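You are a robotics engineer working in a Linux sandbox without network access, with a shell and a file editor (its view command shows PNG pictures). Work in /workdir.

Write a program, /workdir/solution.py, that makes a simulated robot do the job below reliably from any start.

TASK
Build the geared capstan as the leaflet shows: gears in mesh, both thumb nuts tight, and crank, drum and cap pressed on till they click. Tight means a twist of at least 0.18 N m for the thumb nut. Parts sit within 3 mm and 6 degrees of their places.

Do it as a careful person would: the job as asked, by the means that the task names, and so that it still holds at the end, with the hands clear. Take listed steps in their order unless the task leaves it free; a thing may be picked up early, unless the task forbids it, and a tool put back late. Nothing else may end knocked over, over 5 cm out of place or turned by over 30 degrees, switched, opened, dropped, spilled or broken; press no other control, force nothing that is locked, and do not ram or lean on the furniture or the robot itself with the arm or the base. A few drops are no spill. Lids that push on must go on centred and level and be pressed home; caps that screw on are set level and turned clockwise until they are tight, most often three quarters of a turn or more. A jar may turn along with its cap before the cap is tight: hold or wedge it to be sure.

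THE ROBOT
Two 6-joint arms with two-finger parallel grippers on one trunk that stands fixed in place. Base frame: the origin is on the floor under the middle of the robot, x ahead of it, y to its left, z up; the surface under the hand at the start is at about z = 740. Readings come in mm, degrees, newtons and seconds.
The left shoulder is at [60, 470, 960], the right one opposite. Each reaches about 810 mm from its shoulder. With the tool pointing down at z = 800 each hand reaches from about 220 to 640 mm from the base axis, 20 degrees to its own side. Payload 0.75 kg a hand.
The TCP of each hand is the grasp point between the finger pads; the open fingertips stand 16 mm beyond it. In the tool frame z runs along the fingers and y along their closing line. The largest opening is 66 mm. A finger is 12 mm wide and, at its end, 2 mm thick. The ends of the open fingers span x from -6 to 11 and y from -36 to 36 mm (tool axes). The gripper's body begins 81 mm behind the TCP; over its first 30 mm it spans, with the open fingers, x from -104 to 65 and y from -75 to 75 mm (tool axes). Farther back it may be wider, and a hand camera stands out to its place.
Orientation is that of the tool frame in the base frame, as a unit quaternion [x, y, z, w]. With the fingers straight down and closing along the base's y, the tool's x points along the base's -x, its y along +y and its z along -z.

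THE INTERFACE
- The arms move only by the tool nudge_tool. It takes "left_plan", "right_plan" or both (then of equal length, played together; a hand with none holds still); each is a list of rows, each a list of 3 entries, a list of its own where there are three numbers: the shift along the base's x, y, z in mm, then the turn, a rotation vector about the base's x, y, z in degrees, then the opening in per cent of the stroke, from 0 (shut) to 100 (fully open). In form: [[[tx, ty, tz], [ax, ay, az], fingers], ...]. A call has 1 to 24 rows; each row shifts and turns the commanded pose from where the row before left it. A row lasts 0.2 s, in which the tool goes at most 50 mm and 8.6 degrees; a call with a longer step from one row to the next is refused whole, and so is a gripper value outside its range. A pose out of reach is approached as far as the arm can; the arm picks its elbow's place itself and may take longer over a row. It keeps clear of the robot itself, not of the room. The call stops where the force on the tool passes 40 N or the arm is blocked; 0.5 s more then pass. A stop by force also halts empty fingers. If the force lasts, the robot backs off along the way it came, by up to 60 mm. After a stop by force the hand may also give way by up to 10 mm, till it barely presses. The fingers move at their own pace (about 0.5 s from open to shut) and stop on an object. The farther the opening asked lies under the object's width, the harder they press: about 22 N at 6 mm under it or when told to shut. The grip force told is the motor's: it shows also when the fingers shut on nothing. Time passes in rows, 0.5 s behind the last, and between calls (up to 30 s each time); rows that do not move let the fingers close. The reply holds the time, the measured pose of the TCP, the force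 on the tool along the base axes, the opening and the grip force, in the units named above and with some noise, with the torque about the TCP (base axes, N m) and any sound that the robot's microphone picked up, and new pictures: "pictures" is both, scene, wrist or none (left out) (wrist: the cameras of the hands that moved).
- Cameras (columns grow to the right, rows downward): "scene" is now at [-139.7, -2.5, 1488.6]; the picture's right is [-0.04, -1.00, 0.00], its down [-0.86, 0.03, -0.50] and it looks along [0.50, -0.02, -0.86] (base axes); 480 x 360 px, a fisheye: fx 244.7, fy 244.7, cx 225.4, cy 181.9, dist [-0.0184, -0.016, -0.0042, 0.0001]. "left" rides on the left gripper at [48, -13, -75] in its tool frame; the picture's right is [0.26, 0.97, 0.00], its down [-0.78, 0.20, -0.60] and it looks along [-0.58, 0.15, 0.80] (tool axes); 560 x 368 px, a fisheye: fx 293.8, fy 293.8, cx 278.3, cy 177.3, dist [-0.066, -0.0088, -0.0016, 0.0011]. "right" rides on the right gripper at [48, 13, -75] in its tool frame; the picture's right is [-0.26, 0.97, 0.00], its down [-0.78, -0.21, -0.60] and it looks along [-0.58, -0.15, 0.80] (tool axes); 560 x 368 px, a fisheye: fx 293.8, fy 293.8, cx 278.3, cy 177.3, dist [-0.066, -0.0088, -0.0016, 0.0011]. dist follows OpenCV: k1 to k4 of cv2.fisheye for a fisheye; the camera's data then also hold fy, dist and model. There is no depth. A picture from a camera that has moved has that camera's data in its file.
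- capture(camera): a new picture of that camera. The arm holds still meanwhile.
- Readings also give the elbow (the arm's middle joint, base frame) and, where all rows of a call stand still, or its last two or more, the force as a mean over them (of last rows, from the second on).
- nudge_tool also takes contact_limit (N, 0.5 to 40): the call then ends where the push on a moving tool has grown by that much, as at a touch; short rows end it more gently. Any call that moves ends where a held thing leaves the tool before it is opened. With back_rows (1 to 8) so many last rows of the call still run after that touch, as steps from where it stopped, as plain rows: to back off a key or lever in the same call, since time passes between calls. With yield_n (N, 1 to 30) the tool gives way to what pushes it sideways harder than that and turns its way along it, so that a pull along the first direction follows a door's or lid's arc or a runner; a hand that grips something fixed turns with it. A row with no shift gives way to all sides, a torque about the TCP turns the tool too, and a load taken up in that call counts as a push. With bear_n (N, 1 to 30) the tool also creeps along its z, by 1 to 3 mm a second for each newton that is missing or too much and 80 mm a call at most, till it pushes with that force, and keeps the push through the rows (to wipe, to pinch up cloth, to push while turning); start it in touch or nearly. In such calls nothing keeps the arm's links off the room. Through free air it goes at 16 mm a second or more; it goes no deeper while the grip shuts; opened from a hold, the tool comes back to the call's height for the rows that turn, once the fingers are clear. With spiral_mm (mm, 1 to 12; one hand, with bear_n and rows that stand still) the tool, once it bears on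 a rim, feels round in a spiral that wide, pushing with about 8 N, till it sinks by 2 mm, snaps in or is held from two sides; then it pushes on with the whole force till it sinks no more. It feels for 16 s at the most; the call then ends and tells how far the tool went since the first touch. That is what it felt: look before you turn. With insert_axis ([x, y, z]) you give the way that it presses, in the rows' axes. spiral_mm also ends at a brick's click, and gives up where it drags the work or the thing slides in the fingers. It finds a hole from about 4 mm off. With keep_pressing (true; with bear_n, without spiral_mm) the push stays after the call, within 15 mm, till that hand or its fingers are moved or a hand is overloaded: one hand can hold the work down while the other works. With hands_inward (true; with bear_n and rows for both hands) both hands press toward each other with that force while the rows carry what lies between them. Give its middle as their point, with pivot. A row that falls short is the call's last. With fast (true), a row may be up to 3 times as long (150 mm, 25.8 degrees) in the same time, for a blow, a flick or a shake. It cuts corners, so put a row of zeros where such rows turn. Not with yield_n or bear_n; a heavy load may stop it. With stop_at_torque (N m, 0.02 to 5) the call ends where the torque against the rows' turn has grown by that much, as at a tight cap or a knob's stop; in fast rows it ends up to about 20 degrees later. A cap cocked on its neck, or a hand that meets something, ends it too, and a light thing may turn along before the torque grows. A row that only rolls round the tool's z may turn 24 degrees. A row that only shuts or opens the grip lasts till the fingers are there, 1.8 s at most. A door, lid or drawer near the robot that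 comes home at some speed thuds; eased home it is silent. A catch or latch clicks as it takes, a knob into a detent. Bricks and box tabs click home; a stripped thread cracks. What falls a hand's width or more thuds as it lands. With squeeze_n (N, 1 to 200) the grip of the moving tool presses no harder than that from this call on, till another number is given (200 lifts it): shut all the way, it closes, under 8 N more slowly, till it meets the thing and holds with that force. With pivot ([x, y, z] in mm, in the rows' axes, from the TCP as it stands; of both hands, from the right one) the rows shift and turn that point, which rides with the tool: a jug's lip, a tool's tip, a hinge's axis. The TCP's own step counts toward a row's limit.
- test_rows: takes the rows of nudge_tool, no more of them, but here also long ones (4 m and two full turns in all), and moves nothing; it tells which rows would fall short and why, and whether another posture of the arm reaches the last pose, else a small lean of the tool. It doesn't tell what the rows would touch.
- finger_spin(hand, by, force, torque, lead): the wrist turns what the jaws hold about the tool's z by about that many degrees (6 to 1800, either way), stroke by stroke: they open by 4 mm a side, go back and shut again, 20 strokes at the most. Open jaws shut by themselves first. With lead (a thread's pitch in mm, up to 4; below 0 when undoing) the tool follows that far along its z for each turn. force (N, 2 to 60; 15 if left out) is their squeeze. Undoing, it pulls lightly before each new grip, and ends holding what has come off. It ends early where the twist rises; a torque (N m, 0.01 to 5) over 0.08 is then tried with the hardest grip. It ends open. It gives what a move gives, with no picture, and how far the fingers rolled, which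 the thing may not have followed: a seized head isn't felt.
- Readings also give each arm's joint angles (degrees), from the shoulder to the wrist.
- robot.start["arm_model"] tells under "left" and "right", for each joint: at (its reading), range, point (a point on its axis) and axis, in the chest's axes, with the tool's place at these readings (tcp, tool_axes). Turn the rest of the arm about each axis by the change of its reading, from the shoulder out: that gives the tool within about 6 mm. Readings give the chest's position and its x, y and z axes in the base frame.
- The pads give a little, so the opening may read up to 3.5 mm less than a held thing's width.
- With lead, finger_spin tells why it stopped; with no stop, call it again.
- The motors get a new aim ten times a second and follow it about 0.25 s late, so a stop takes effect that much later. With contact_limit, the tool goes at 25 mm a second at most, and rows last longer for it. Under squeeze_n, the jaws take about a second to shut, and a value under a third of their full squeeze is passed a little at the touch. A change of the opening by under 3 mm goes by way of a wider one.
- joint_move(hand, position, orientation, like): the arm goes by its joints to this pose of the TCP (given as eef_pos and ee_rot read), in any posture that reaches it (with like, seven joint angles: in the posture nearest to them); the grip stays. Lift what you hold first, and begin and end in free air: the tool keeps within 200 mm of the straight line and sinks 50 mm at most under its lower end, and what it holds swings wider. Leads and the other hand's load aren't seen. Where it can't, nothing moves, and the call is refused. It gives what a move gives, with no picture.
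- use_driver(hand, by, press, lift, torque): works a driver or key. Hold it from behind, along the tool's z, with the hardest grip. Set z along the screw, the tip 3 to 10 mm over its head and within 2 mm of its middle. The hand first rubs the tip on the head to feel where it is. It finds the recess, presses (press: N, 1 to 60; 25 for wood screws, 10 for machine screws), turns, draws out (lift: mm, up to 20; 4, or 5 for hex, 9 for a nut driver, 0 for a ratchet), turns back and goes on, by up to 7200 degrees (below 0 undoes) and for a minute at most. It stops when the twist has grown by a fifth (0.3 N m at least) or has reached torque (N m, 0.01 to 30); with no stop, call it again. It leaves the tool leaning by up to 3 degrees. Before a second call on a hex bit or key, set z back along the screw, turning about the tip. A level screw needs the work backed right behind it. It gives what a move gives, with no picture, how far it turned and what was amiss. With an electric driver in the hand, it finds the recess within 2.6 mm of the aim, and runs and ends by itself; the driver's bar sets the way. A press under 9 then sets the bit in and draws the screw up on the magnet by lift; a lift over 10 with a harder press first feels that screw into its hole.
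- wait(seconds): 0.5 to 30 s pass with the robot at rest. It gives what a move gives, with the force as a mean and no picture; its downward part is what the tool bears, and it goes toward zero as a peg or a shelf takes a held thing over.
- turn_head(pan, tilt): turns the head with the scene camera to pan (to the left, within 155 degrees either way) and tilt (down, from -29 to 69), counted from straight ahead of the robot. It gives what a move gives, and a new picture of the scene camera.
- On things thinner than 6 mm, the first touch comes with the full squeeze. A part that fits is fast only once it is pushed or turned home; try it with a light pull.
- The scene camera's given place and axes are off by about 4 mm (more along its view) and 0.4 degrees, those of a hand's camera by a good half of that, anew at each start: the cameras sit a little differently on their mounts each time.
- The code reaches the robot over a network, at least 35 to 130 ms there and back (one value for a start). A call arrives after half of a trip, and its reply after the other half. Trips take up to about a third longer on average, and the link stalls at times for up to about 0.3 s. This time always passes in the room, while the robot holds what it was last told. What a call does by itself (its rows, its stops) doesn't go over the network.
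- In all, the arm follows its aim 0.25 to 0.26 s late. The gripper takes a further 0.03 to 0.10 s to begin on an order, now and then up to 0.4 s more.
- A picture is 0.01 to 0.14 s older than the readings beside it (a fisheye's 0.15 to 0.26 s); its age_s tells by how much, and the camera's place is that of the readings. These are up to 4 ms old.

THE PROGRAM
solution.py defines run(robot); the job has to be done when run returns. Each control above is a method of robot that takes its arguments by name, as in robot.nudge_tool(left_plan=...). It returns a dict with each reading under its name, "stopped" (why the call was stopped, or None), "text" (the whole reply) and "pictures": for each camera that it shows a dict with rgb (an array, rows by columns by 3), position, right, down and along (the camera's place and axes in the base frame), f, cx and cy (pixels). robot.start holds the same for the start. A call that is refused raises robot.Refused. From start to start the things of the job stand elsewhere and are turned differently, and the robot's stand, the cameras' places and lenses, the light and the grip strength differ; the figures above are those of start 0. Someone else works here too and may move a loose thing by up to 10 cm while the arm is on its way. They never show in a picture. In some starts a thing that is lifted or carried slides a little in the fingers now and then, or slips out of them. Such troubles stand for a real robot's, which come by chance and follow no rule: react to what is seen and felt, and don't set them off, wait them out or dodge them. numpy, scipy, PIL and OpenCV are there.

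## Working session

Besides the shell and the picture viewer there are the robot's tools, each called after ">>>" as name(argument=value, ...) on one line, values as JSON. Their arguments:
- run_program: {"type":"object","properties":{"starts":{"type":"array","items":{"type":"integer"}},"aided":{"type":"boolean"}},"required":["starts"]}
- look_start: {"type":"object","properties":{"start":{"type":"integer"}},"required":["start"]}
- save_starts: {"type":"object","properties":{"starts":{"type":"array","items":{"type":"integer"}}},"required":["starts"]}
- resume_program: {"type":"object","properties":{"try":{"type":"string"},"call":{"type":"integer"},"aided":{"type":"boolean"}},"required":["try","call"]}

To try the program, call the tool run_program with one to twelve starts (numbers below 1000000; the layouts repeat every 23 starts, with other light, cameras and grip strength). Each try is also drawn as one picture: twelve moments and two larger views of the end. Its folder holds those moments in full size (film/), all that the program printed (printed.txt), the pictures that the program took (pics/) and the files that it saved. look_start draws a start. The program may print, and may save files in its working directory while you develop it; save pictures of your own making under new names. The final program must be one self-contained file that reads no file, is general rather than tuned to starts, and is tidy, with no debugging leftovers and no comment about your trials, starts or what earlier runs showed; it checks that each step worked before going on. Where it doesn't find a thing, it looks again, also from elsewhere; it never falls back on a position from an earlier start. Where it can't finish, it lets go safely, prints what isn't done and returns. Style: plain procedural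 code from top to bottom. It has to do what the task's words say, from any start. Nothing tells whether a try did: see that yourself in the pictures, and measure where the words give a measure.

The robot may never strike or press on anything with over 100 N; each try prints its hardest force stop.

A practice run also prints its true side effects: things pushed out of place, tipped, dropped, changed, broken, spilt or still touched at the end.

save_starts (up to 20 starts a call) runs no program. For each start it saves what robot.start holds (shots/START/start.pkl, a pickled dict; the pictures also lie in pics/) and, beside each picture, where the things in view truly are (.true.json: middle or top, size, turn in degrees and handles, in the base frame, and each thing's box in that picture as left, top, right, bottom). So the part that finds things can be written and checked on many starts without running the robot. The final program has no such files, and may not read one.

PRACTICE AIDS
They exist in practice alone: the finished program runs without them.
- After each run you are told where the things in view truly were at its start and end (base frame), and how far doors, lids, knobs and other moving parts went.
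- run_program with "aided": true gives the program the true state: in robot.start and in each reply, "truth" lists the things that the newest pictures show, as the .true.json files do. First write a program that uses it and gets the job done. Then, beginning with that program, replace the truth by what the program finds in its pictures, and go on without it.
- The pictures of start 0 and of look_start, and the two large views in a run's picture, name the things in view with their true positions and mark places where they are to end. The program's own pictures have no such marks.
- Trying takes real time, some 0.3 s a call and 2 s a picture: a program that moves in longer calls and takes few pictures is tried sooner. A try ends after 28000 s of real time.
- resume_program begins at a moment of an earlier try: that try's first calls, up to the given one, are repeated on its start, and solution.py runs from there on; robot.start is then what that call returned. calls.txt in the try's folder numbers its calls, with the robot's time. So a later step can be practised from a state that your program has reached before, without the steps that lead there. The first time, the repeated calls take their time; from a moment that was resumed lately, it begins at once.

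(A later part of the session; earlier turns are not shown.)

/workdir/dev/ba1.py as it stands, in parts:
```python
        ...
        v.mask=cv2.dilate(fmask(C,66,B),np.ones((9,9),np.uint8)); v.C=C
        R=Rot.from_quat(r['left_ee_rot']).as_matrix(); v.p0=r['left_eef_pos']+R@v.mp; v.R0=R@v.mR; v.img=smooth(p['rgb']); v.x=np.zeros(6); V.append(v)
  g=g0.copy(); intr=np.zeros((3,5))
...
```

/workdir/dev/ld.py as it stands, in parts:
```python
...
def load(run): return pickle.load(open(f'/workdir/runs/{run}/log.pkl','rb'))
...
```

View /workdir/dev/v.png

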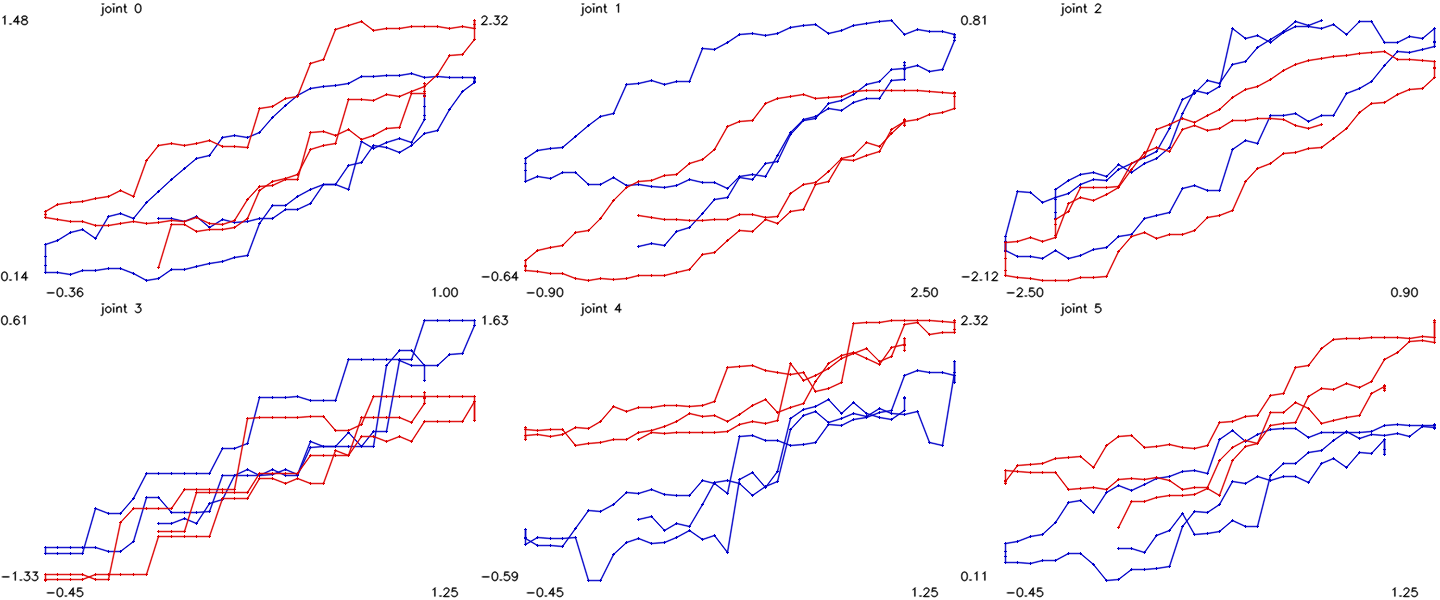

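```bash
cd /workdir/dev; python3 - <<'E'
from fric import *
L=[(t,r) for t,r in load('008_start6') if t in('ramp','wait')]
for (t,r),(t0,r0) in list(zip(L[1:],L))[38:66]:
    print(t[0],'dcmd',r['cmd']['left']['p']-r0['cmd']['left']['p'],'dp',np.subtract(r['left_eef_pos'],r0['left_eef_pos']),r['left_joint angles'],r['left_ee_rot'],r['left_wrist_force'])
E
```

```text
r dcmd [-0.47 -0.3   0.43] dp [-1.2 -0.4 -1.9] [43.0, 43.7, 0.0, 63.9, -0.1, 74.0, -2.2] [0.385, 0.923, 0.005, -0.012] [9.5, -9.2, -0.5]
r dcmd [-0.47 -0.3   0.43] dp [-0.1  0.   0. ] [43.1, 43.7, 0.0, 63.9, -0.1, 74.0, -2.2] [0.385, 0.923, 0.005, -0.012] [8.6, -7.9, -0.4]
r dcmd [-0.47 -0.29  0.43] dp [-0.1  0.   0. ] [43.1, 43.7, 0.0, 63.9, -0.1, 74.0, -2.2] [0.385, 0.923, 0.005, -0.012] [8.6, -7.4, -1.6]
r dcmd [-0.47 -0.29  0.43] dp [-1.2  0.8 -0.7] [43.1, 43.6, 0.0, 64.1, -0.1, 74.0, -2.2] [0.385, 0.923, 0.006, -0.014] [7.3, -5.8, -2.1]
r dcmd [-0.47 -0.29  0.43] dp [-0.4 -0.3  0.1] [43.2, 43.6, 0.0, 64.1, -0.1, 74.0, -2.2] [0.385, 0.923, 0.006, -0.014] [9.3, -7.1, -2.0]
r dcmd [-0.48 -0.29  0.43] dp [-0.3 -0.5  0.1] [43.2, 43.6, 0.0, 64.1, -0.1, 74.0, -2.2] [0.386, 0.922, 0.006, -0.014] [9.6, -8.1, -2.0]
r dcmd [-0.48 -0.29  0.43] dp [-0.5 -0.5  0. ] [43.3, 43.6, 0.0, 64.2, -0.1, 74.0, -2.1] [0.386, 0.922, 0.006, -0.014] [10.3, -8.7, -2.8]
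r dcmd [-0.48 -0.29  0.43] dp [-1.3 -0.7 -1.4] [43.3, 43.5, 0.0, 64.6, 0.2, 73.5, -1.8] [0.383, 0.923, 0.003, -0.014] [10.5, -9.7, -3.3]
r dcmd [-0.48 -0.29  0.43] dp [-0.5  0.4  0.2] [43.3, 43.5, 0.0, 64.6, 0.2, 73.7, -1.8] [0.383, 0.923, 0.003, -0.015] [7.9, -6.6, -3.4]
r dcmd [-0.48 -0.29  0.43] dp [ 0.  -0.1  0.1] [43.4, 43.5, 0.0, 64.6, 0.2, 73.7, -1.8] [0.383, 0.923, 0.003, -0.015] [10.0, -7.5, -2.6]
r dcmd [-0.48 -0.29  0.43] dp [-1.3 -0.8  1.9] [43.4, 43.2, 0.0, 64.8, 0.5, 73.6, -1.8] [0.383, 0.923, 0.001, -0.014] [13.5, -11.9, -2.0]
r dcmd [-0.48 -0.29  0.43] dp [-0.1 -0.1  0. ] [43.4, 43.1, 0.0, 64.9, 0.5, 73.5, -1.8] [0.383, 0.923, 0.001, -0.014] [12.3, -11.2, -3.1]
r dcmd [-0.48 -0.28  0.43] dp [-0.4 -0.3  0.2] [43.5, 43.1, 0.0, 64.9, 0.5, 73.5, -1.8] [0.383, 0.923, 0.001, -0.014] [11.6, -10.6, -3.3]
r dcmd [-0.48 -0.28  0.42] dp [-0.2 -0.5  0. ] [43.5, 43.1, 0.0, 64.9, 0.5, 73.5, -1.8] [0.383, 0.923, 0.001, -0.014] [11.3, -10.9, -3.1]
r dcmd [-0.48 -0.28  0.42] dp [-0.5 -0.3  0. ] [43.6, 43.1, 0.0, 64.9, 0.5, 73.5, -1.8] [0.384, 0.923, 0.001, -0.014] [11.1, -10.2, -3.7]
r dcmd [-0.48 -0.28  0.42] dp [-0.4 -0.4  0.1] [43.7, 43.0, 0.0, 64.9, 0.5, 73.5, -1.7] [0.384, 0.923, 0.001, -0.014] [10.8, -10.8, -2.6]
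r dcmd [-0.48 -0.28  0.42] dp [-1.1 -0.8  1.9] [43.7, 42.8, 0.0, 65.1, 0.7, 73.5, -1.7] [0.383, 0.924, -0.001, -0.013] [12.8, -12.7, -1.4]
r dcmd [-0.48 -0.28  0.42] dp [-0.1 -0.1  0. ] [43.7, 42.8, 0.0, 65.1, 0.8, 73.5, -1.7] [0.383, 0.923, -0.002, -0.013] [12.1, -12.0, -2.6]
r dcmd [-0.48 -0.28  0.42] dp [-0.3  0.1  0.5] [43.7, 42.6, 0.0, 65.3, 0.8, 73.4, -1.7] [0.383, 0.923, -0.002, -0.013] [10.3, -8.4, -3.4]
r dcmd [-0.48 -0.28  0.42] dp [-0.7 -0.6  0.3] [43.8, 42.5, 0.0, 65.4, 0.8, 73.4, -1.6] [0.383, 0.924, -0.002, -0.012] [12.9, -11.4, -2.1]
r dcmd [-0.49 -0.28  0.42] dp [-0.5 -0.5  0.4] [43.8, 42.4, 0.0, 65.6, 1.0, 73.2, -1.3] [0.381, 0.925, -0.005, -0.012] [12.3, -11.0, -2.4]
r dcmd [-0.49 -0.27  0.42] dp [-0.1 -0.1  0.1] [43.8, 42.4, 0.0, 65.6, 1.0, 73.2, -1.3] [0.381, 0.925, -0.005, -0.012] [12.1, -10.7, -2.7]
r dcmd [-0.49 -0.27  0.42] dp [-0.3 -0.2  0.1] [43.9, 42.3, 0.0, 65.6, 1.0, 73.2, -1.2] [0.381, 0.925, -0.005, -0.012] [12.4, -10.5, -3.2]
r dcmd [-0.49 -0.27  0.42] dp [-0.3  0.   0.7] [43.9, 42.2, 0.0, 65.6, 1.0, 73.3, -1.2] [0.381, 0.925, -0.005, -0.012] [11.4, -9.7, -3.5]
w dcmd [0. 0. 0.] dp [-0.5 -0.3  0.3] [44.0, 42.2, 0.0, 65.7, 1.0, 73.3, -1.1] [0.381, 0.925, -0.005, -0.012] [10.2, -9.2, -3.1]
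w dcmd [0. 0. 0.] dp [-0.4 -0.2  0.7] [44.0, 42.1, 0.0, 65.7, 1.0, 73.3, -1.1] [0.381, 0.925, -0.005, -0.012] [8.7, -7.9, -2.2]
w dcmd [0. 0. 0.] dp [-0.2 -0.1  0.4] [44.0, 42.1, 0.0, 65.8, 1.0, 73.3, -1.1] [0.381, 0.925, -0.005, -0.011] [8.6, -7.0, -2.7]
r dcmd [ 0.49  0.27 -0.42] dp [ 0.2 -0.2  0.1] [44.0, 42.0, 0.0, 65.8, 1.0, 73.2, -1.1] [0.381, 0.925, -0.005, -0.011] [12.6, -10.0, -2.1]
```

```bash
cd /workdir
mkdir -p src; cat > src/10_head.py <<'E'
"""Builds the geared capstan from its loose parts, in the order of the leaflet.

The left arm builds; the right arm brings over what the left cannot reach.  Things are found and
measured by fitting their outlines to the hand cameras' pictures, and the same fits calibrate
the arms, whose readings are some degrees off.  Lengths are in mm and angles in radians; a pose
is a 4 x 4 matrix in the base frame, and a thing's origin is the middle of its foot.
"""
from itertools import product
from types import SimpleNamespace as Record

import cv2
import numpy as np
from scipy.spatial.transform import Rotation

DEG = np.pi / 180
TABLE = 740.0
UP = np.array([0.0, 0.0, 1.0])
X_AXIS, Y_AXIS = np.eye(3)[:2]


class Trouble(Exception):
    """A step did not work out."""


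# ---------------------------------------------------------------- geometry

def turn(vector):
    """The rotation matrix of a rotation vector."""
    return cv2.Rodrigues(np.asarray(vector, float))[0]


def turn_vector(matrix):
    return Rotation.from_matrix(matrix).as_rotvec()


def pose(position=(0, 0, 0), rotation=np.eye(3)):
    result = np.eye(4)
    result[:3, :3], result[:3, 3] = rotation, position
    return result


def on_table(x, y, yaw=0.0):
    return pose((x, y, TABLE), turn(yaw * UP))


def inverse(frame):
    return pose(-frame[:3, :3].T @ frame[:3, 3], frame[:3, :3].T)


def carry(frame, points):
    """Points given in a frame, in the frame's parent."""
    return np.asarray(points, float) @ frame[:3, :3].T + frame[:3, 3]


def nudged(frame, step):
    """The frame shifted by step[:3] and turned about its origin by step[3:]."""
    return pose(frame[:3, 3] + step[:3], turn(step[3:6]) @ frame[:3, :3])


def raised(frame, height):
    return pose(frame[:3, 3] + height * UP, frame[:3, :3])


def step_between(start, end):
    return np.r_[end[:3, 3] - start[:3, 3], turn_vector(end[:3, :3] @ start[:3, :3].T)]


def yaw_of(frame):
    return np.arctan2(frame[1, 0], frame[0, 0])


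def tilt_of(frame):
    return np.arccos(np.clip(frame[2, 2], -1, 1))


def wrapped(angle, period=2 * np.pi):
    return (angle + period / 2) % period - period / 2


def length(vectors):
    return np.linalg.norm(vectors, axis=-1)


def unit(vectors):
    return vectors / (length(vectors)[..., None] + 1e-12)


def outward(angles):
    """Level unit vectors at these angles."""
    angles = np.asarray(angles, float)
    return np.stack([np.cos(angles), np.sin(angles), np.zeros_like(angles)], -1)


def tool_axes(yaw, lean=0.0):
    """Fingers down, the camera behind them looking along yaw, the tips leaning ahead."""
    return turn(yaw * UP) @ turn((np.pi - lean) * Y_AXIS)

E
cat > src/20_arm.py <<'E'

# ---------------------------------------------------------------- the arms

UPPER_ARM, FOREARM, HAND = 305.85, 300.0, 199.8
FULL_OPENING = 66.0
JOINT_LOW = np.array([-172, -85, -5, -100, 5, -170]) * DEG
JOINT_HIGH = np.array([172, 80.2, 160, 100, 122, 170]) * DEG
# An arm's errors: six joint offsets, the sag of shoulder, elbow and wrist, a shift of its base.
ERROR_MEAN = np.r_[np.zeros(6), 0.7 * DEG, 0, 0, 0, 0, 0]
ERROR_SPREAD = np.r_[np.array([2, 2, 2, 3.5, 3, 3, 0.4, 0.5, 0.3]) * DEG, 5, 5, 6]


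def new_arm(name, start):
    side = 1 if name == "left" else -1
    model = start["arm_model"][name]
    camera_axes = np.array([[0.2561 * side, -0.776, -0.5764],
                            [0.9666, 0.2056 * side, 0.1526 * side],
                            [0.0, -0.5962, 0.8028]])
    arm = Record(name=name, side=side, error=ERROR_MEAN.copy(), lag=np.zeros(6), held=None,
                 shoulder=np.round(np.add(model["point"][1], start["chest position"]), -1),
                 mount=pose((47.8, -12.8 * side, -74.8),
                            Rotation.from_matrix(camera_axes).as_matrix()),
                 opening=FULL_OPENING)
    read_arm(arm, start)
    return arm


def read_arm(arm, reply):
    reading = pose(reply[arm.name + "_eef_pos"],
                   Rotation.from_quat(reply[arm.name + "_ee_rot"]).as_matrix())
    arm.joints = joints_for(arm, reading)
    arm.width = reply[arm.name + "_width"]


def chain(arm, joints):
    """The tool's pose, and a point and the axis of each joint."""
    rotation, axes, frames = np.eye(3), [], []
    for angle, axis in zip(joints, (UP, Y_AXIS, Y_AXIS, UP, Y_AXIS, UP)):
        axes.append(rotation @ axis)
        rotation = rotation @ turn(angle * axis)
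        frames.append(rotation)
    elbow = arm.shoulder + UPPER_ARM * frames[1][:, 2]
    wrist = elbow + FOREARM * frames[2][:, 2]
    points = np.array([arm.shoulder, arm.shoulder, elbow, wrist, wrist, wrist])
    return pose(wrist + HAND * rotation[:, 2], rotation), points, np.array(axes)


def joints_for(arm, tool):
    """Joint angles, elbow up, for a tool pose; the arm is stretched if that is too far."""
    wrist = tool[:3, 3] - HAND * tool[:3, 2] - arm.shoulder
    cosine = (wrist @ wrist - UPPER_ARM ** 2 - FOREARM ** 2) / (2 * UPPER_ARM * FOREARM)
    bend = np.arccos(np.clip(cosine, -1, 1))
    waist = np.arctan2(wrist[1], wrist[0])
    lift = (np.arctan2(length(wrist[:2]), wrist[2])
            - np.arctan2(FOREARM * np.sin(bend), UPPER_ARM + FOREARM * cosine))
    rest = (turn(waist * UP) @ turn((lift + bend) * Y_AXIS)).T @ tool[:3, :3]
    return np.array([waist, lift, bend, np.arctan2(rest[1, 2], rest[0, 2]),
                     np.arccos(np.clip(rest[2, 2], -1, 1)), np.arctan2(rest[2, 1], -rest[2, 0])])


def offset_terms(joints):
    """How each joint's true angle depends on the first nine errors."""
    upper = np.sin(joints[1])
    fore = np.sin(joints[1] + joints[2])
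    hand = np.sin(joints[1] + joints[2] + joints[4])
    terms = np.eye(6, 9)
    terms[1, 6], terms[2, 7], terms[4, 8] = 0.7 * upper + 0.4 * fore, fore, hand
    return terms


def true_tool(arm, joints=None):
    """Where the tool truly is at these joint readings."""
    joints = arm.joints if joints is None else joints
    tool = chain(arm, joints + offset_terms(joints) @ arm.error[:9])[0]
    tool[:3, 3] += arm.error[9:]
    return tool


def readings_for(arm, tool):
    """The joint readings at which the tool truly has this pose."""
    joints = joints_for(arm, pose(tool[:3, 3] - arm.error[9:], tool[:3, :3]))
    return joints - offset_terms(joints - arm.error[:6]) @ arm.error[:9]


def reaches(arm, tool, least_bend=18 * DEG):
    joints = readings_for(arm, tool)
    return (np.all(joints > JOINT_LOW) and np.all(joints < JOINT_HIGH)
            and min(joints[2], joints[2] + arm.error[2]) > least_bend)


def joint_effects(points, axes, about):
    """Shift of a point on the tool, and the tool's turn, for each joint's turn."""
    return np.vstack([np.cross(axes, about - points).T, axes.T])


def friction_band(joints):
    """How far each joint's command must lead before the joint follows."""
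    load = 0.7 * np.sin(joints[1]) + 0.4 * np.sin(joints[1] + joints[2])
    return np.array([0.2, 0.1 + 0.6 * load, 0.45, 0.15, 0.2, 0.25]) * DEG


# ---------------------------------------------------------------- motion

def call(job, control, **arguments):
    """Uses one of the robot's controls and takes in its readings."""
    try:
        reply = getattr(job.robot, control)(**arguments)
    except job.robot.Refused as refusal:
        raise Trouble(f"the robot refused {control}: {refusal}") from refusal
    if "clock" in reply:
        for arm in job.arms:
            read_arm(arm, reply)
    return reply


def row(arm, step=np.zeros(6)):
    return [step[:3].tolist(), (step[3:] / DEG).tolist(), 100 * arm.opening / FULL_OPENING]


def play(job, arm, rows, **options):
    """Plays the rows, in as many calls as they need, up to a stop."""
    for first in range(0, len(rows), 24):
        reply = call(job, "nudge_tool", **{arm.name + "_plan": rows[first:first + 24]}, **options)
        if reply["stopped"]:
            break
    return reply


def steer(job, arm, path, **options):
    """Moves through a list of joint readings, leading each joint by its friction."""
    before, lag = arm.joints, arm.lag
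    command, last, rows = chain(arm, before + lag)[0], before, []
    for joints in path:
        band = friction_band(joints)
        lag = np.clip(lag + (joints - last) * band / (0.03 * DEG), -band, band)
        aim = chain(arm, joints + lag)[0]
        step = step_between(command, aim)
        count = int(max(length(step[:3]) / 45, length(step[3:]) / (8.4 * DEG))) + 1
        rows += [row(arm, step / count)] * count
        command, last = aim, joints
    reply = play(job, arm, rows, **options)
    band = friction_band(arm.joints)
    arm.lag = np.clip(last + lag - arm.joints, -band, band)
    return reply


def line(arm, goal, stride):
    """Joint readings along a straight line to the goal, the wrist rolling the way it can."""
    start, end = true_tool(arm), readings_for(arm, goal)
    roll = (end - arm.joints) @ [-1, 0, 0, 0, 0, 1]
    step = step_between(start @ pose(rotation=turn(roll * UP)), goal)
    count = int(max(length(step[:3]) / stride, (length(step[3:]) + abs(roll)) / (7.5 * DEG))) + 1
    shares = np.arange(1, count + 1) / count
    return [readings_for(arm, nudged(start @ pose(rotation=turn(share * roll * UP)), share * step))
            for share in shares]


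def move(job, arm, goal, stride=35, **options):
    """Takes the tool straight to a true pose through free air."""
    reply = steer(job, arm, line(arm, goal, stride), **options)
    if reply["stopped"] and not arm.held:
        raise Trouble(f"the {arm.name} arm was stopped: {reply['stopped']}")
    return reply


def settle(job, arm, goal, point=(0, 0, 0), within=(0.6, 1.5), tries=8):
    """Works a point of the tool to its place in the goal, within (sideways, in height)."""
    for _ in range(tries):
        tool = true_tool(arm)
        miss = np.r_[carry(goal, point) - carry(tool, point), step_between(tool, goal)[3:]]
        if (length(miss[:2]) < within[0] and abs(miss[2]) < within[1]
                and length(miss[3:]) < 0.9 * DEG):
            return True
        _, points, axes = chain(arm, arm.joints + arm.error[:6])
        effects = joint_effects(points, axes, carry(tool, point))
        weights = np.r_[np.array([1, 1, 0.5]) / 0.3, np.full(3, 1 / (0.5 * DEG))]
        step = np.linalg.solve(effects, miss)
        free = np.abs(step) > np.array([0.02, 0.02, 0.04, 0.35, 0.35, 0.4]) * DEG
        step = np.zeros(6)
        step[free] = np.linalg.lstsq(effects[:, free] * weights[:, None], miss * weights)[0]
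        steer(job, arm, [arm.joints + 0.9 * step])
    return False


def set_opening(job, arm, opening, **options):
    arm.opening = float(np.clip(opening, 0, FULL_OPENING))
    return play(job, arm, [row(arm)] * 2, **options)

E
```

```text
(no output)
```

```bash
cd /workdir; ls; ls dev src runs
```

```text
dev
pics
runs
shots
solution.py
src
start0
dev:
ba1.pkl
ba1.py
cam.py
edge0.py
exp1.py
exp2.py
exp3.py
exp4.py
exp5.py
explib.py
fing.pkl
fing0.py
fing1.py
fing2.py
fing3.py
fric.py
fric2.py
fric3.py
fric4.py
hid1.py
kin.py
ld.py
mont.py
plot.py
tools_layout.py
v.png
v2.png

runs:
002_start1
004_start0
005_start9
006_start10
006_start13
006_start8
007_start9
008_start6

src:
10_head.py
20_arm.py
```

```bash
cd /workdir; cat src/10_head.py; cat src/20_arm.py
```

```text
"""Builds the geared capstan from its loose parts, in the order of the leaflet.

The left arm builds; the right arm brings over what the left cannot reach.  Things are found and
measured by fitting their outlines to the hand cameras' pictures, and the same fits calibrate
the arms, whose readings are some degrees off.  Lengths are in mm and angles in radians; a pose
is a 4 x 4 matrix in the base frame, and a thing's origin is the middle of its foot.
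"""
from itertools import product
from types import SimpleNamespace as Record

import cv2
import numpy as np
from scipy.spatial.transform import Rotation

DEG = np.pi / 180
TABLE = 740.0
UP = np.array([0.0, 0.0, 1.0])
X_AXIS, Y_AXIS = np.eye(3)[:2]


class Trouble(Exception):
    """A step did not work out."""


# ---------------------------------------------------------------- geometry

def turn(vector):
    """The rotation matrix of a rotation vector."""
    return cv2.Rodrigues(np.asarray(vector, float))[0]


def turn_vector(matrix):
    return Rotation.from_matrix(matrix).as_rotvec()


def pose(position=(0, 0, 0), rotation=np.eye(3)):
    result = np.eye(4)
    result[:3, :3], result[:3, 3] = rotation, position
    return result


def on_table(x, y, yaw=0.0):
    return pose((x, y, TABLE), turn(yaw * UP))


def inverse(frame):
    return pose(-frame[:3, :3].T @ frame[:3, 3], frame[:3, :3].T)


def carry(frame, points):
    """Points given in a frame, in the frame's parent."""
    return np.asarray(points, float) @ frame[:3, :3].T + frame[:3, 3]


def nudged(frame, step):
    """The frame shifted by step[:3] and turned about its origin by step[3:]."""
    return pose(frame[:3, 3] + step[:3], turn(step[3:6]) @ frame[:3, :3])


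def raised(frame, height):
    return pose(frame[:3, 3] + height * UP, frame[:3, :3])


def step_between(start, end):
    return np.r_[end[:3, 3] - start[:3, 3], turn_vector(end[:3, :3] @ start[:3, :3].T)]


def yaw_of(frame):
    return np.arctan2(frame[1, 0], frame[0, 0])


def tilt_of(frame):
    return np.arccos(np.clip(frame[2, 2], -1, 1))


def wrapped(angle, period=2 * np.pi):
    return (angle + period / 2) % period - period / 2


def length(vectors):
    return np.linalg.norm(vectors, axis=-1)


def unit(vectors):
    return vectors / (length(vectors)[..., None] + 1e-12)


def outward(angles):
    """Level unit vectors at these angles."""
    angles = np.asarray(angles, float)
    return np.stack([np.cos(angles), np.sin(angles), np.zeros_like(angles)], -1)


def tool_axes(yaw, lean=0.0):
    """Fingers down, the camera behind them looking along yaw, the tips leaning ahead."""
    return turn(yaw * UP) @ turn((np.pi - lean) * Y_AXIS)


# ---------------------------------------------------------------- the arms

UPPER_ARM, FOREARM, HAND = 305.85, 300.0, 199.8
FULL_OPENING = 66.0
JOINT_LOW = np.array([-172, -85, -5, -100, 5, -170]) * DEG
JOINT_HIGH = np.array([172, 80.2, 160, 100, 122, 170]) * DEG
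# An arm's errors: six joint offsets, the sag of shoulder, elbow and wrist, a shift of its base.
ERROR_MEAN = np.r_[np.zeros(6), 0.7 * DEG, 0, 0, 0, 0, 0]
ERROR_SPREAD = np.r_[np.array([2, 2, 2, 3.5, 3, 3, 0.4, 0.5, 0.3]) * DEG, 5, 5, 6]


def new_arm(name, start):
    side = 1 if name == "left" else -1
    model = start["arm_model"][name]
    camera_axes = np.array([[0.2561 * side, -0.776, -0.5764],
                            [0.9666, 0.2056 * side, 0.1526 * side],
                            [0.0, -0.5962, 0.8028]])
    arm = Record(name=name, side=side, error=ERROR_MEAN.copy(), lag=np.zeros(6), held=None,
                 shoulder=np.round(np.add(model["point"][1], start["chest position"]), -1),
                 mount=pose((47.8, -12.8 * side, -74.8),
                            Rotation.from_matrix(camera_axes).as_matrix()),
                 opening=FULL_OPENING)
    read_arm(arm, start)
    return arm


def read_arm(arm, reply):
    reading = pose(reply[arm.name + "_eef_pos"],
                   Rotation.from_quat(reply[arm.name + "_ee_rot"]).as_matrix())
    arm.joints = joints_for(arm, reading)
    arm.width = reply[arm.name + "_width"]


def chain(arm, joints):
    """The tool's pose, and a point and the axis of each joint."""
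    rotation, axes, frames = np.eye(3), [], []
    for angle, axis in zip(joints, (UP, Y_AXIS, Y_AXIS, UP, Y_AXIS, UP)):
        axes.append(rotation @ axis)
        rotation = rotation @ turn(angle * axis)
        frames.append(rotation)
    elbow = arm.shoulder + UPPER_ARM * frames[1][:, 2]
    wrist = elbow + FOREARM * frames[2][:, 2]
    points = np.array([arm.shoulder, arm.shoulder, elbow, wrist, wrist, wrist])
    return pose(wrist + HAND * rotation[:, 2], rotation), points, np.array(axes)


def joints_for(arm, tool):
    """Joint angles, elbow up, for a tool pose; the arm is stretched if that is too far."""
    wrist = tool[:3, 3] - HAND * tool[:3, 2] - arm.shoulder
    cosine = (wrist @ wrist - UPPER_ARM ** 2 - FOREARM ** 2) / (2 * UPPER_ARM * FOREARM)
    bend = np.arccos(np.clip(cosine, -1, 1))
    waist = np.arctan2(wrist[1], wrist[0])
    lift = (np.arctan2(length(wrist[:2]), wrist[2])
            - np.arctan2(FOREARM * np.sin(bend), UPPER_ARM + FOREARM * cosine))
    rest = (turn(waist * UP) @ turn((lift + bend) * Y_AXIS)).T @ tool[:3, :3]
    return np.array([waist, lift, bend, np.arctan2(rest[1, 2], rest[0, 2]),
                     np.arccos(np.clip(rest[2, 2], -1, 1)), np.arctan2(rest[2, 1], -rest[2, 0])])


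def offset_terms(joints):
    """How each joint's true angle depends on the first nine errors."""
    upper = np.sin(joints[1])
    fore = np.sin(joints[1] + joints[2])
    hand = np.sin(joints[1] + joints[2] + joints[4])
    terms = np.eye(6, 9)
    terms[1, 6], terms[2, 7], terms[4, 8] = 0.7 * upper + 0.4 * fore, fore, hand
    return terms


def true_tool(arm, joints=None):
    """Where the tool truly is at these joint readings."""
    joints = arm.joints if joints is None else joints
    tool = chain(arm, joints + offset_terms(joints) @ arm.error[:9])[0]
    tool[:3, 3] += arm.error[9:]
    return tool


def readings_for(arm, tool):
    """The joint readings at which the tool truly has this pose."""
    joints = joints_for(arm, pose(tool[:3, 3] - arm.error[9:], tool[:3, :3]))
    return joints - offset_terms(joints - arm.error[:6]) @ arm.error[:9]


def reaches(arm, tool, least_bend=18 * DEG):
    joints = readings_for(arm, tool)
    return (np.all(joints > JOINT_LOW) and np.all(joints < JOINT_HIGH)
            and min(joints[2], joints[2] + arm.error[2]) > least_bend)


def joint_effects(points, axes, about):
    """Shift of a point on the tool, and the tool's turn, for each joint's turn."""
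    return np.vstack([np.cross(axes, about - points).T, axes.T])


def friction_band(joints):
    """How far each joint's command must lead before the joint follows."""
    load = 0.7 * np.sin(joints[1]) + 0.4 * np.sin(joints[1] + joints[2])
    return np.array([0.2, 0.1 + 0.6 * load, 0.45, 0.15, 0.2, 0.25]) * DEG


# ---------------------------------------------------------------- motion

def call(job, control, **arguments):
    """Uses one of the robot's controls and takes in its readings."""
    try:
        reply = getattr(job.robot, control)(**arguments)
    except job.robot.Refused as refusal:
        raise Trouble(f"the robot refused {control}: {refusal}") from refusal
    if "clock" in reply:
        for arm in job.arms:
            read_arm(arm, reply)
    return reply


def row(arm, step=np.zeros(6)):
    return [step[:3].tolist(), (step[3:] / DEG).tolist(), 100 * arm.opening / FULL_OPENING]


def play(job, arm, rows, **options):
    """Plays the rows, in as many calls as they need, up to a stop."""
    for first in range(0, len(rows), 24):
        reply = call(job, "nudge_tool", **{arm.name + "_plan": rows[first:first + 24]}, **options)
        if reply["stopped"]:
            break
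    return reply


def steer(job, arm, path, **options):
    """Moves through a list of joint readings, leading each joint by its friction."""
    before, lag = arm.joints, arm.lag
    command, last, rows = chain(arm, before + lag)[0], before, []
    for joints in path:
        band = friction_band(joints)
        lag = np.clip(lag + (joints - last) * band / (0.03 * DEG), -band, band)
        aim = chain(arm, joints + lag)[0]
        step = step_between(command, aim)
        count = int(max(length(step[:3]) / 45, length(step[3:]) / (8.4 * DEG))) + 1
        rows += [row(arm, step / count)] * count
        command, last = aim, joints
    reply = play(job, arm, rows, **options)
    band = friction_band(arm.joints)
    arm.lag = np.clip(last + lag - arm.joints, -band, band)
    return reply


def line(arm, goal, stride):
    """Joint readings along a straight line to the goal, the wrist rolling the way it can."""
    start, end = true_tool(arm), readings_for(arm, goal)
    roll = (end - arm.joints) @ [-1, 0, 0, 0, 0, 1]
    step = step_between(start @ pose(rotation=turn(roll * UP)), goal)
    count = int(max(length(step[:3]) / stride, (length(step[3:]) + abs(roll)) / (7.5 * DEG))) + 1
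    shares = np.arange(1, count + 1) / count
    return [readings_for(arm, nudged(start @ pose(rotation=turn(share * roll * UP)), share * step))
            for share in shares]


def move(job, arm, goal, stride=35, **options):
    """Takes the tool straight to a true pose through free air."""
    reply = steer(job, arm, line(arm, goal, stride), **options)
    if reply["stopped"] and not arm.held:
        raise Trouble(f"the {arm.name} arm was stopped: {reply['stopped']}")
    return reply


def settle(job, arm, goal, point=(0, 0, 0), within=(0.6, 1.5), tries=8):
    """Works a point of the tool to its place in the goal, within (sideways, in height)."""
    for _ in range(tries):
        tool = true_tool(arm)
        miss = np.r_[carry(goal, point) - carry(tool, point), step_between(tool, goal)[3:]]
        if (length(miss[:2]) < within[0] and abs(miss[2]) < within[1]
                and length(miss[3:]) < 0.9 * DEG):
            return True
        _, points, axes = chain(arm, arm.joints + arm.error[:6])
        effects = joint_effects(points, axes, carry(tool, point))
        weights = np.r_[np.array([1, 1, 0.5]) / 0.3, np.full(3, 1 / (0.5 * DEG))]
        step = np.linalg.solve(effects, miss)
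        free = np.abs(step) > np.array([0.02, 0.02, 0.04, 0.35, 0.35, 0.4]) * DEG
        step = np.zeros(6)
        step[free] = np.linalg.lstsq(effects[:, free] * weights[:, None], miss * weights)[0]
        steer(job, arm, [arm.joints + 0.9 * step])
    return False


def set_opening(job, arm, opening, **options):
    arm.opening = float(np.clip(opening, 0, FULL_OPENING))
    return play(job, arm, [row(arm)] * 2, **options)
```

```bash
cd /workdir; cat dev/explib.py; cat dev/cam.py dev/edge0.py dev/ld.py dev/mont.py
```

```text
import numpy as np, pickle, time, os
from scipy.spatial.transform import Rotation as Rot
DOWN = np.array([[-1.,0,0],[0,1,0],[0,0,-1]])
S = {}
LOG = []
SH={'left':np.array([60,470,960.]),'right':np.array([60,-470,960.])}
def rv(v): return Rot.from_rotvec(np.radians(v)).as_matrix()
def rz(a): c,s=np.cos(a),np.sin(a); return np.array([[c,-s,0],[s,c,0],[0,0,1]])
def ry(a): c,s=np.cos(a),np.sin(a); return np.array([[c,0,s],[0,1,0],[-s,0,c]])
def tool(yaw=0,tilt=0): return rv([0,0,yaw])@rv([0,-tilt,0])@DOWN
UP=np.array([59.55,0,300.]); L1=np.linalg.norm(UP); A1=np.arctan2(UP[0],UP[2]); L2=300.; L3=199.8
def fk(h,q,full=False):
    R0=rz(q[0]); R1=R0@ry(q[1]); R2=R1@ry(q[2]); R3=R2@rz(q[3]); R4=R3@ry(q[4]); R=R4@rz(q[5])
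    s=SH[h]; e=s+R1@UP; w=e+R2[:,2]*L2; p=w+R[:,2]*L3
    if full: return p,R,np.array([s,s,e,w,w,w]),np.array([R0[:,2],R0[:,1],R1[:,1],R2[:,2],R3[:,1],R[:,2]])
    return p,R
def jac(h,q):
    p,R,P,A=fk(h,q,True); return np.vstack([np.cross(A,p-P).T,A.T])
def ik(h,p,R):
    w=np.array(p)-R[:,2]*L3-SH[h]; d=np.linalg.norm(w)
    if d>L1+L2: return None
    bend=np.arccos((d*d-L1*L1-L2*L2)/(2*L1*L2))
    q0=np.arctan2(w[1],w[0]); q1=np.arctan2(np.hypot(w[0],w[1]),w[2])-np.arctan2(L2*np.sin(bend),L1+L2*np.cos(bend))-A1; q2=bend+A1
    W=(rz(q0)@ry(q1+q2)).T@R
    return np.array([q0,q1,q2,np.arctan2(W[1,2],W[0,2]),np.arccos(W[2,2]),np.arctan2(W[2,1],-W[2,0])])
def ok(q): return q is not None and q[1]<np.radians(69.5) and abs(q[5])<np.radians(172) and q[4]<np.radians(124)
def init(robot):
    S['robot']=robot; S['r']=robot.start
    for h in ('left','right'):
        S[h]=dict(p=np.array(robot.start[h+'_eef_pos'],float), R=Rot.from_quat(robot.start[h+'_ee_rot']).as_matrix(), g=min(100,robot.start[h+'_width']/66*100))
def pose(h):
    r=S['r']; return np.array(r[h+'_eef_pos'],float), Rot.from_quat(r[h+'_ee_rot']).as_matrix()
def keep(r,tag=''):
    if 'clock' in r: S['r']=r
    r=dict(r); r['cmd']={h:dict(S[h]) for h in ('left','right')}
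    LOG.append((tag,r))
    return r
def rows_to(h,p,R,g=None,step=40,astep=8,n=None):
    c=S[h]; p=np.array(p,float)
    qa,qb=ik(h,c['p'],c['R']),ik(h,p,R)
    assert ok(qb),(p,qb)
    d=p-c['p']
    roll=(qb[5]-qa[5])-(qb[0]-qa[0])
    rest=Rot.from_matrix(R@rz(-roll)@c['R'].T).as_rotvec()
    n=n or max(1,int(np.ceil(max(np.linalg.norm(d)/step,np.degrees(np.linalg.norm(rest)+abs(roll))/astep))))
    if g is not None: c['g']=g
    rows=[]; Ra=c['R']
    for i in range(1,n+1):
        Rb=Rot.from_rotvec(rest*i/n).as_matrix()@c['R']@rz(roll*i/n)
        rows.append([(d/n).tolist(),np.degrees(Rot.from_matrix(Rb@Ra.T).as_rotvec()).tolist(),float(c['g'])]); Ra=Rb
    c['p']=p; c['R']=R
    return rows
def show(h,tag=''):
    pm,Rm=pose(h); r=S['r']; c=S[h]
    print(tag,h[0],'t',r['clock'],'p',np.round(pm,1),'err',np.round(pm-c['p'],1),'aerr',np.round(np.degrees(Rot.from_matrix(Rm@c['R'].T).as_rotvec()),1),'F',r[h+'_wrist_force'],'w',r[h+'_width'],r[h+'_grip_force'],r['stopped'] or '')
def go(h,p=None,R=None,g=None,pic=None,still=0,tag='',step=40,n=None,quiet=True,**kw):
    c=S[h]
    rows=rows_to(h,c['p'] if p is None else p,c['R'] if R is None else R,g,step=step,n=n)
    rows+= [[[0,0,0],[0,0,0],float(c['g'])]]*still
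    while rows:
        part,rows=rows[:24],rows[24:]
        k=dict(kw)
        if pic and not rows: k['pictures']=pic
        r=keep(S['robot'].nudge_tool(**{h+'_plan':part},**k),tag)
    if not quiet or r['stopped']: show(h,tag)
    return r
def snap(h,tag=''):
    return keep(S['robot'].capture(camera=h),tag)
def dump(name='log.pkl'):
    pickle.dump(LOG,open(name,'wb'))
import numpy as np,cv2
from kin import rotv
class Cam:
    def __init__(s,p):
        s.f=p['f']; s.fy=p['fy']; s.c=np.array([p['cx'],p['cy']]); s.k=np.array(p['dist'])
        R=np.array([p['right'],p['down'],p['along']],float).T
        u,_,vt=np.linalg.svd(R); s.R=u@vt; s.p=np.array(p['position'],float); s.rgb=p['rgb']
    def pc(s,X):
        r=np.hypot(X[...,0],X[...,1])+1e-9; t=np.arctan2(r,X[...,2]); t2=t*t
        k=s.k; d=t*(1+t2*(k[0]+t2*(k[1]+t2*(k[2]+t2*k[3]))))
        return X[...,:2]*(s.f*d/r)[...,None]+s.c
    def proj(s,X): return s.pc((np.asarray(X,float)-s.p)@s.R)
    def rayc(s,uv):
        m=(np.asarray(uv,float)-s.c)/s.f; d=np.hypot(m[...,0],m[...,1])+1e-9; t=d.copy(); k=s.k
        for _ in range(8):
            t2=t*t; t=d/(1+t2*(k[0]+t2*(k[1]+t2*(k[2]+t2*k[3]))))
        return np.concatenate([m*(np.sin(t)/d)[...,None],np.cos(t)[...,None]],-1)
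    def ray(s,uv): return s.rayc(uv)@s.R.T
    def hit(s,uv,z):
        d=s.ray(uv); return s.p+d*((z-s.p[2])/d[...,2])[...,None]
def draw(img,uv,col,sc=1,closed=False):
    cv2.polylines(img,[np.round(((uv+.5)*sc-.5)*16).astype(np.int32)],closed,col,1,cv2.LINE_AA,4)
def seg(a,b,n=20): return np.linspace(np.array(a,float),np.array(b,float),n)
import numpy as np,cv2
def smooth(rgb,s=0.7): return cv2.GaussianBlur(rgb.astype(np.float32),(0,0),s)
def profiles(img,uv,n,L,tang=(0,)):
    s=np.arange(-L-1,L+1.01,.5); t=np.c_[-n[:,1],n[:,0]]; o=0
    for a in tang:
        xy=((uv+a*t)[:,None]+n[:,None]*s[None,:,None]).astype(np.float32)
        o=o+cv2.remap(img,xy[...,0],xy[...,1],cv2.INTER_LINEAR,borderMode=cv2.BORDER_REPLICATE)
    o=o/len(tang)
    return s[2:-2],(o[:,4:]-o[:,:-4])/2
def peak(s,g):
    k=np.clip(g.argmax(1),1,len(s)-2); i=np.arange(len(g)); a,b,c=g[i,k-1],g[i,k],g[i,k+1]
    d=np.clip((a-c)/(2*np.minimum(a-2*b+c,-1e-6)),-1,1)
    return s[k]+.5*d, np.where((b>=a)&(b>=c),b,0)
def inview(uv): return (uv[:,0]>3)&(uv[:,0]<556)&(uv[:,1]>3)&(uv[:,1]<364)&(np.hypot(uv[:,0]-278.3,uv[:,1]-177.3)<280)
import pickle,numpy as np,cv2
def load(run): return pickle.load(open(f'/workdir/runs/{run}/log.pkl','rb'))
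def pics(run,tags=None):
    o=[]
    for t,r in load(run):
        for c,p in (r.get('pictures') or {}).items():
            if tags is None or t in tags: o.append((t,c,p,r))
    return o
def bgr(p,rot=True):
    i=np.ascontiguousarray(p['rgb'][...,::-1])
    return cv2.rotate(i,cv2.ROTATE_180) if rot else i
import sys,cv2,numpy as np
def mont(imgs,cols,scale=1,out='/workdir/dev/v.png',labels=None):
    ims=[]
    for k,i in enumerate(imgs):
        if isinstance(i,str): i=cv2.imread(i)
        i=cv2.resize(i,None,fx=scale,fy=scale,interpolation=cv2.INTER_CUBIC if scale>1 else cv2.INTER_AREA)
        if labels: cv2.putText(i,str(labels[k]),(4,14),0,0.45,(0,255,255),1,cv2.LINE_AA)
        ims.append(i)
    H=max(i.shape[0] for i in ims); W=max(i.shape[1] for i in ims)
    rows=(len(ims)+cols-1)//cols
    o=np.zeros((rows*H,cols*W,3),np.uint8)
    for k,i in enumerate(ims): o[k//cols*H:k//cols*H+i.shape[0],k%cols*W:k%cols*W+i.shape[1]]=i
    cv2.imwrite(out,o)
```

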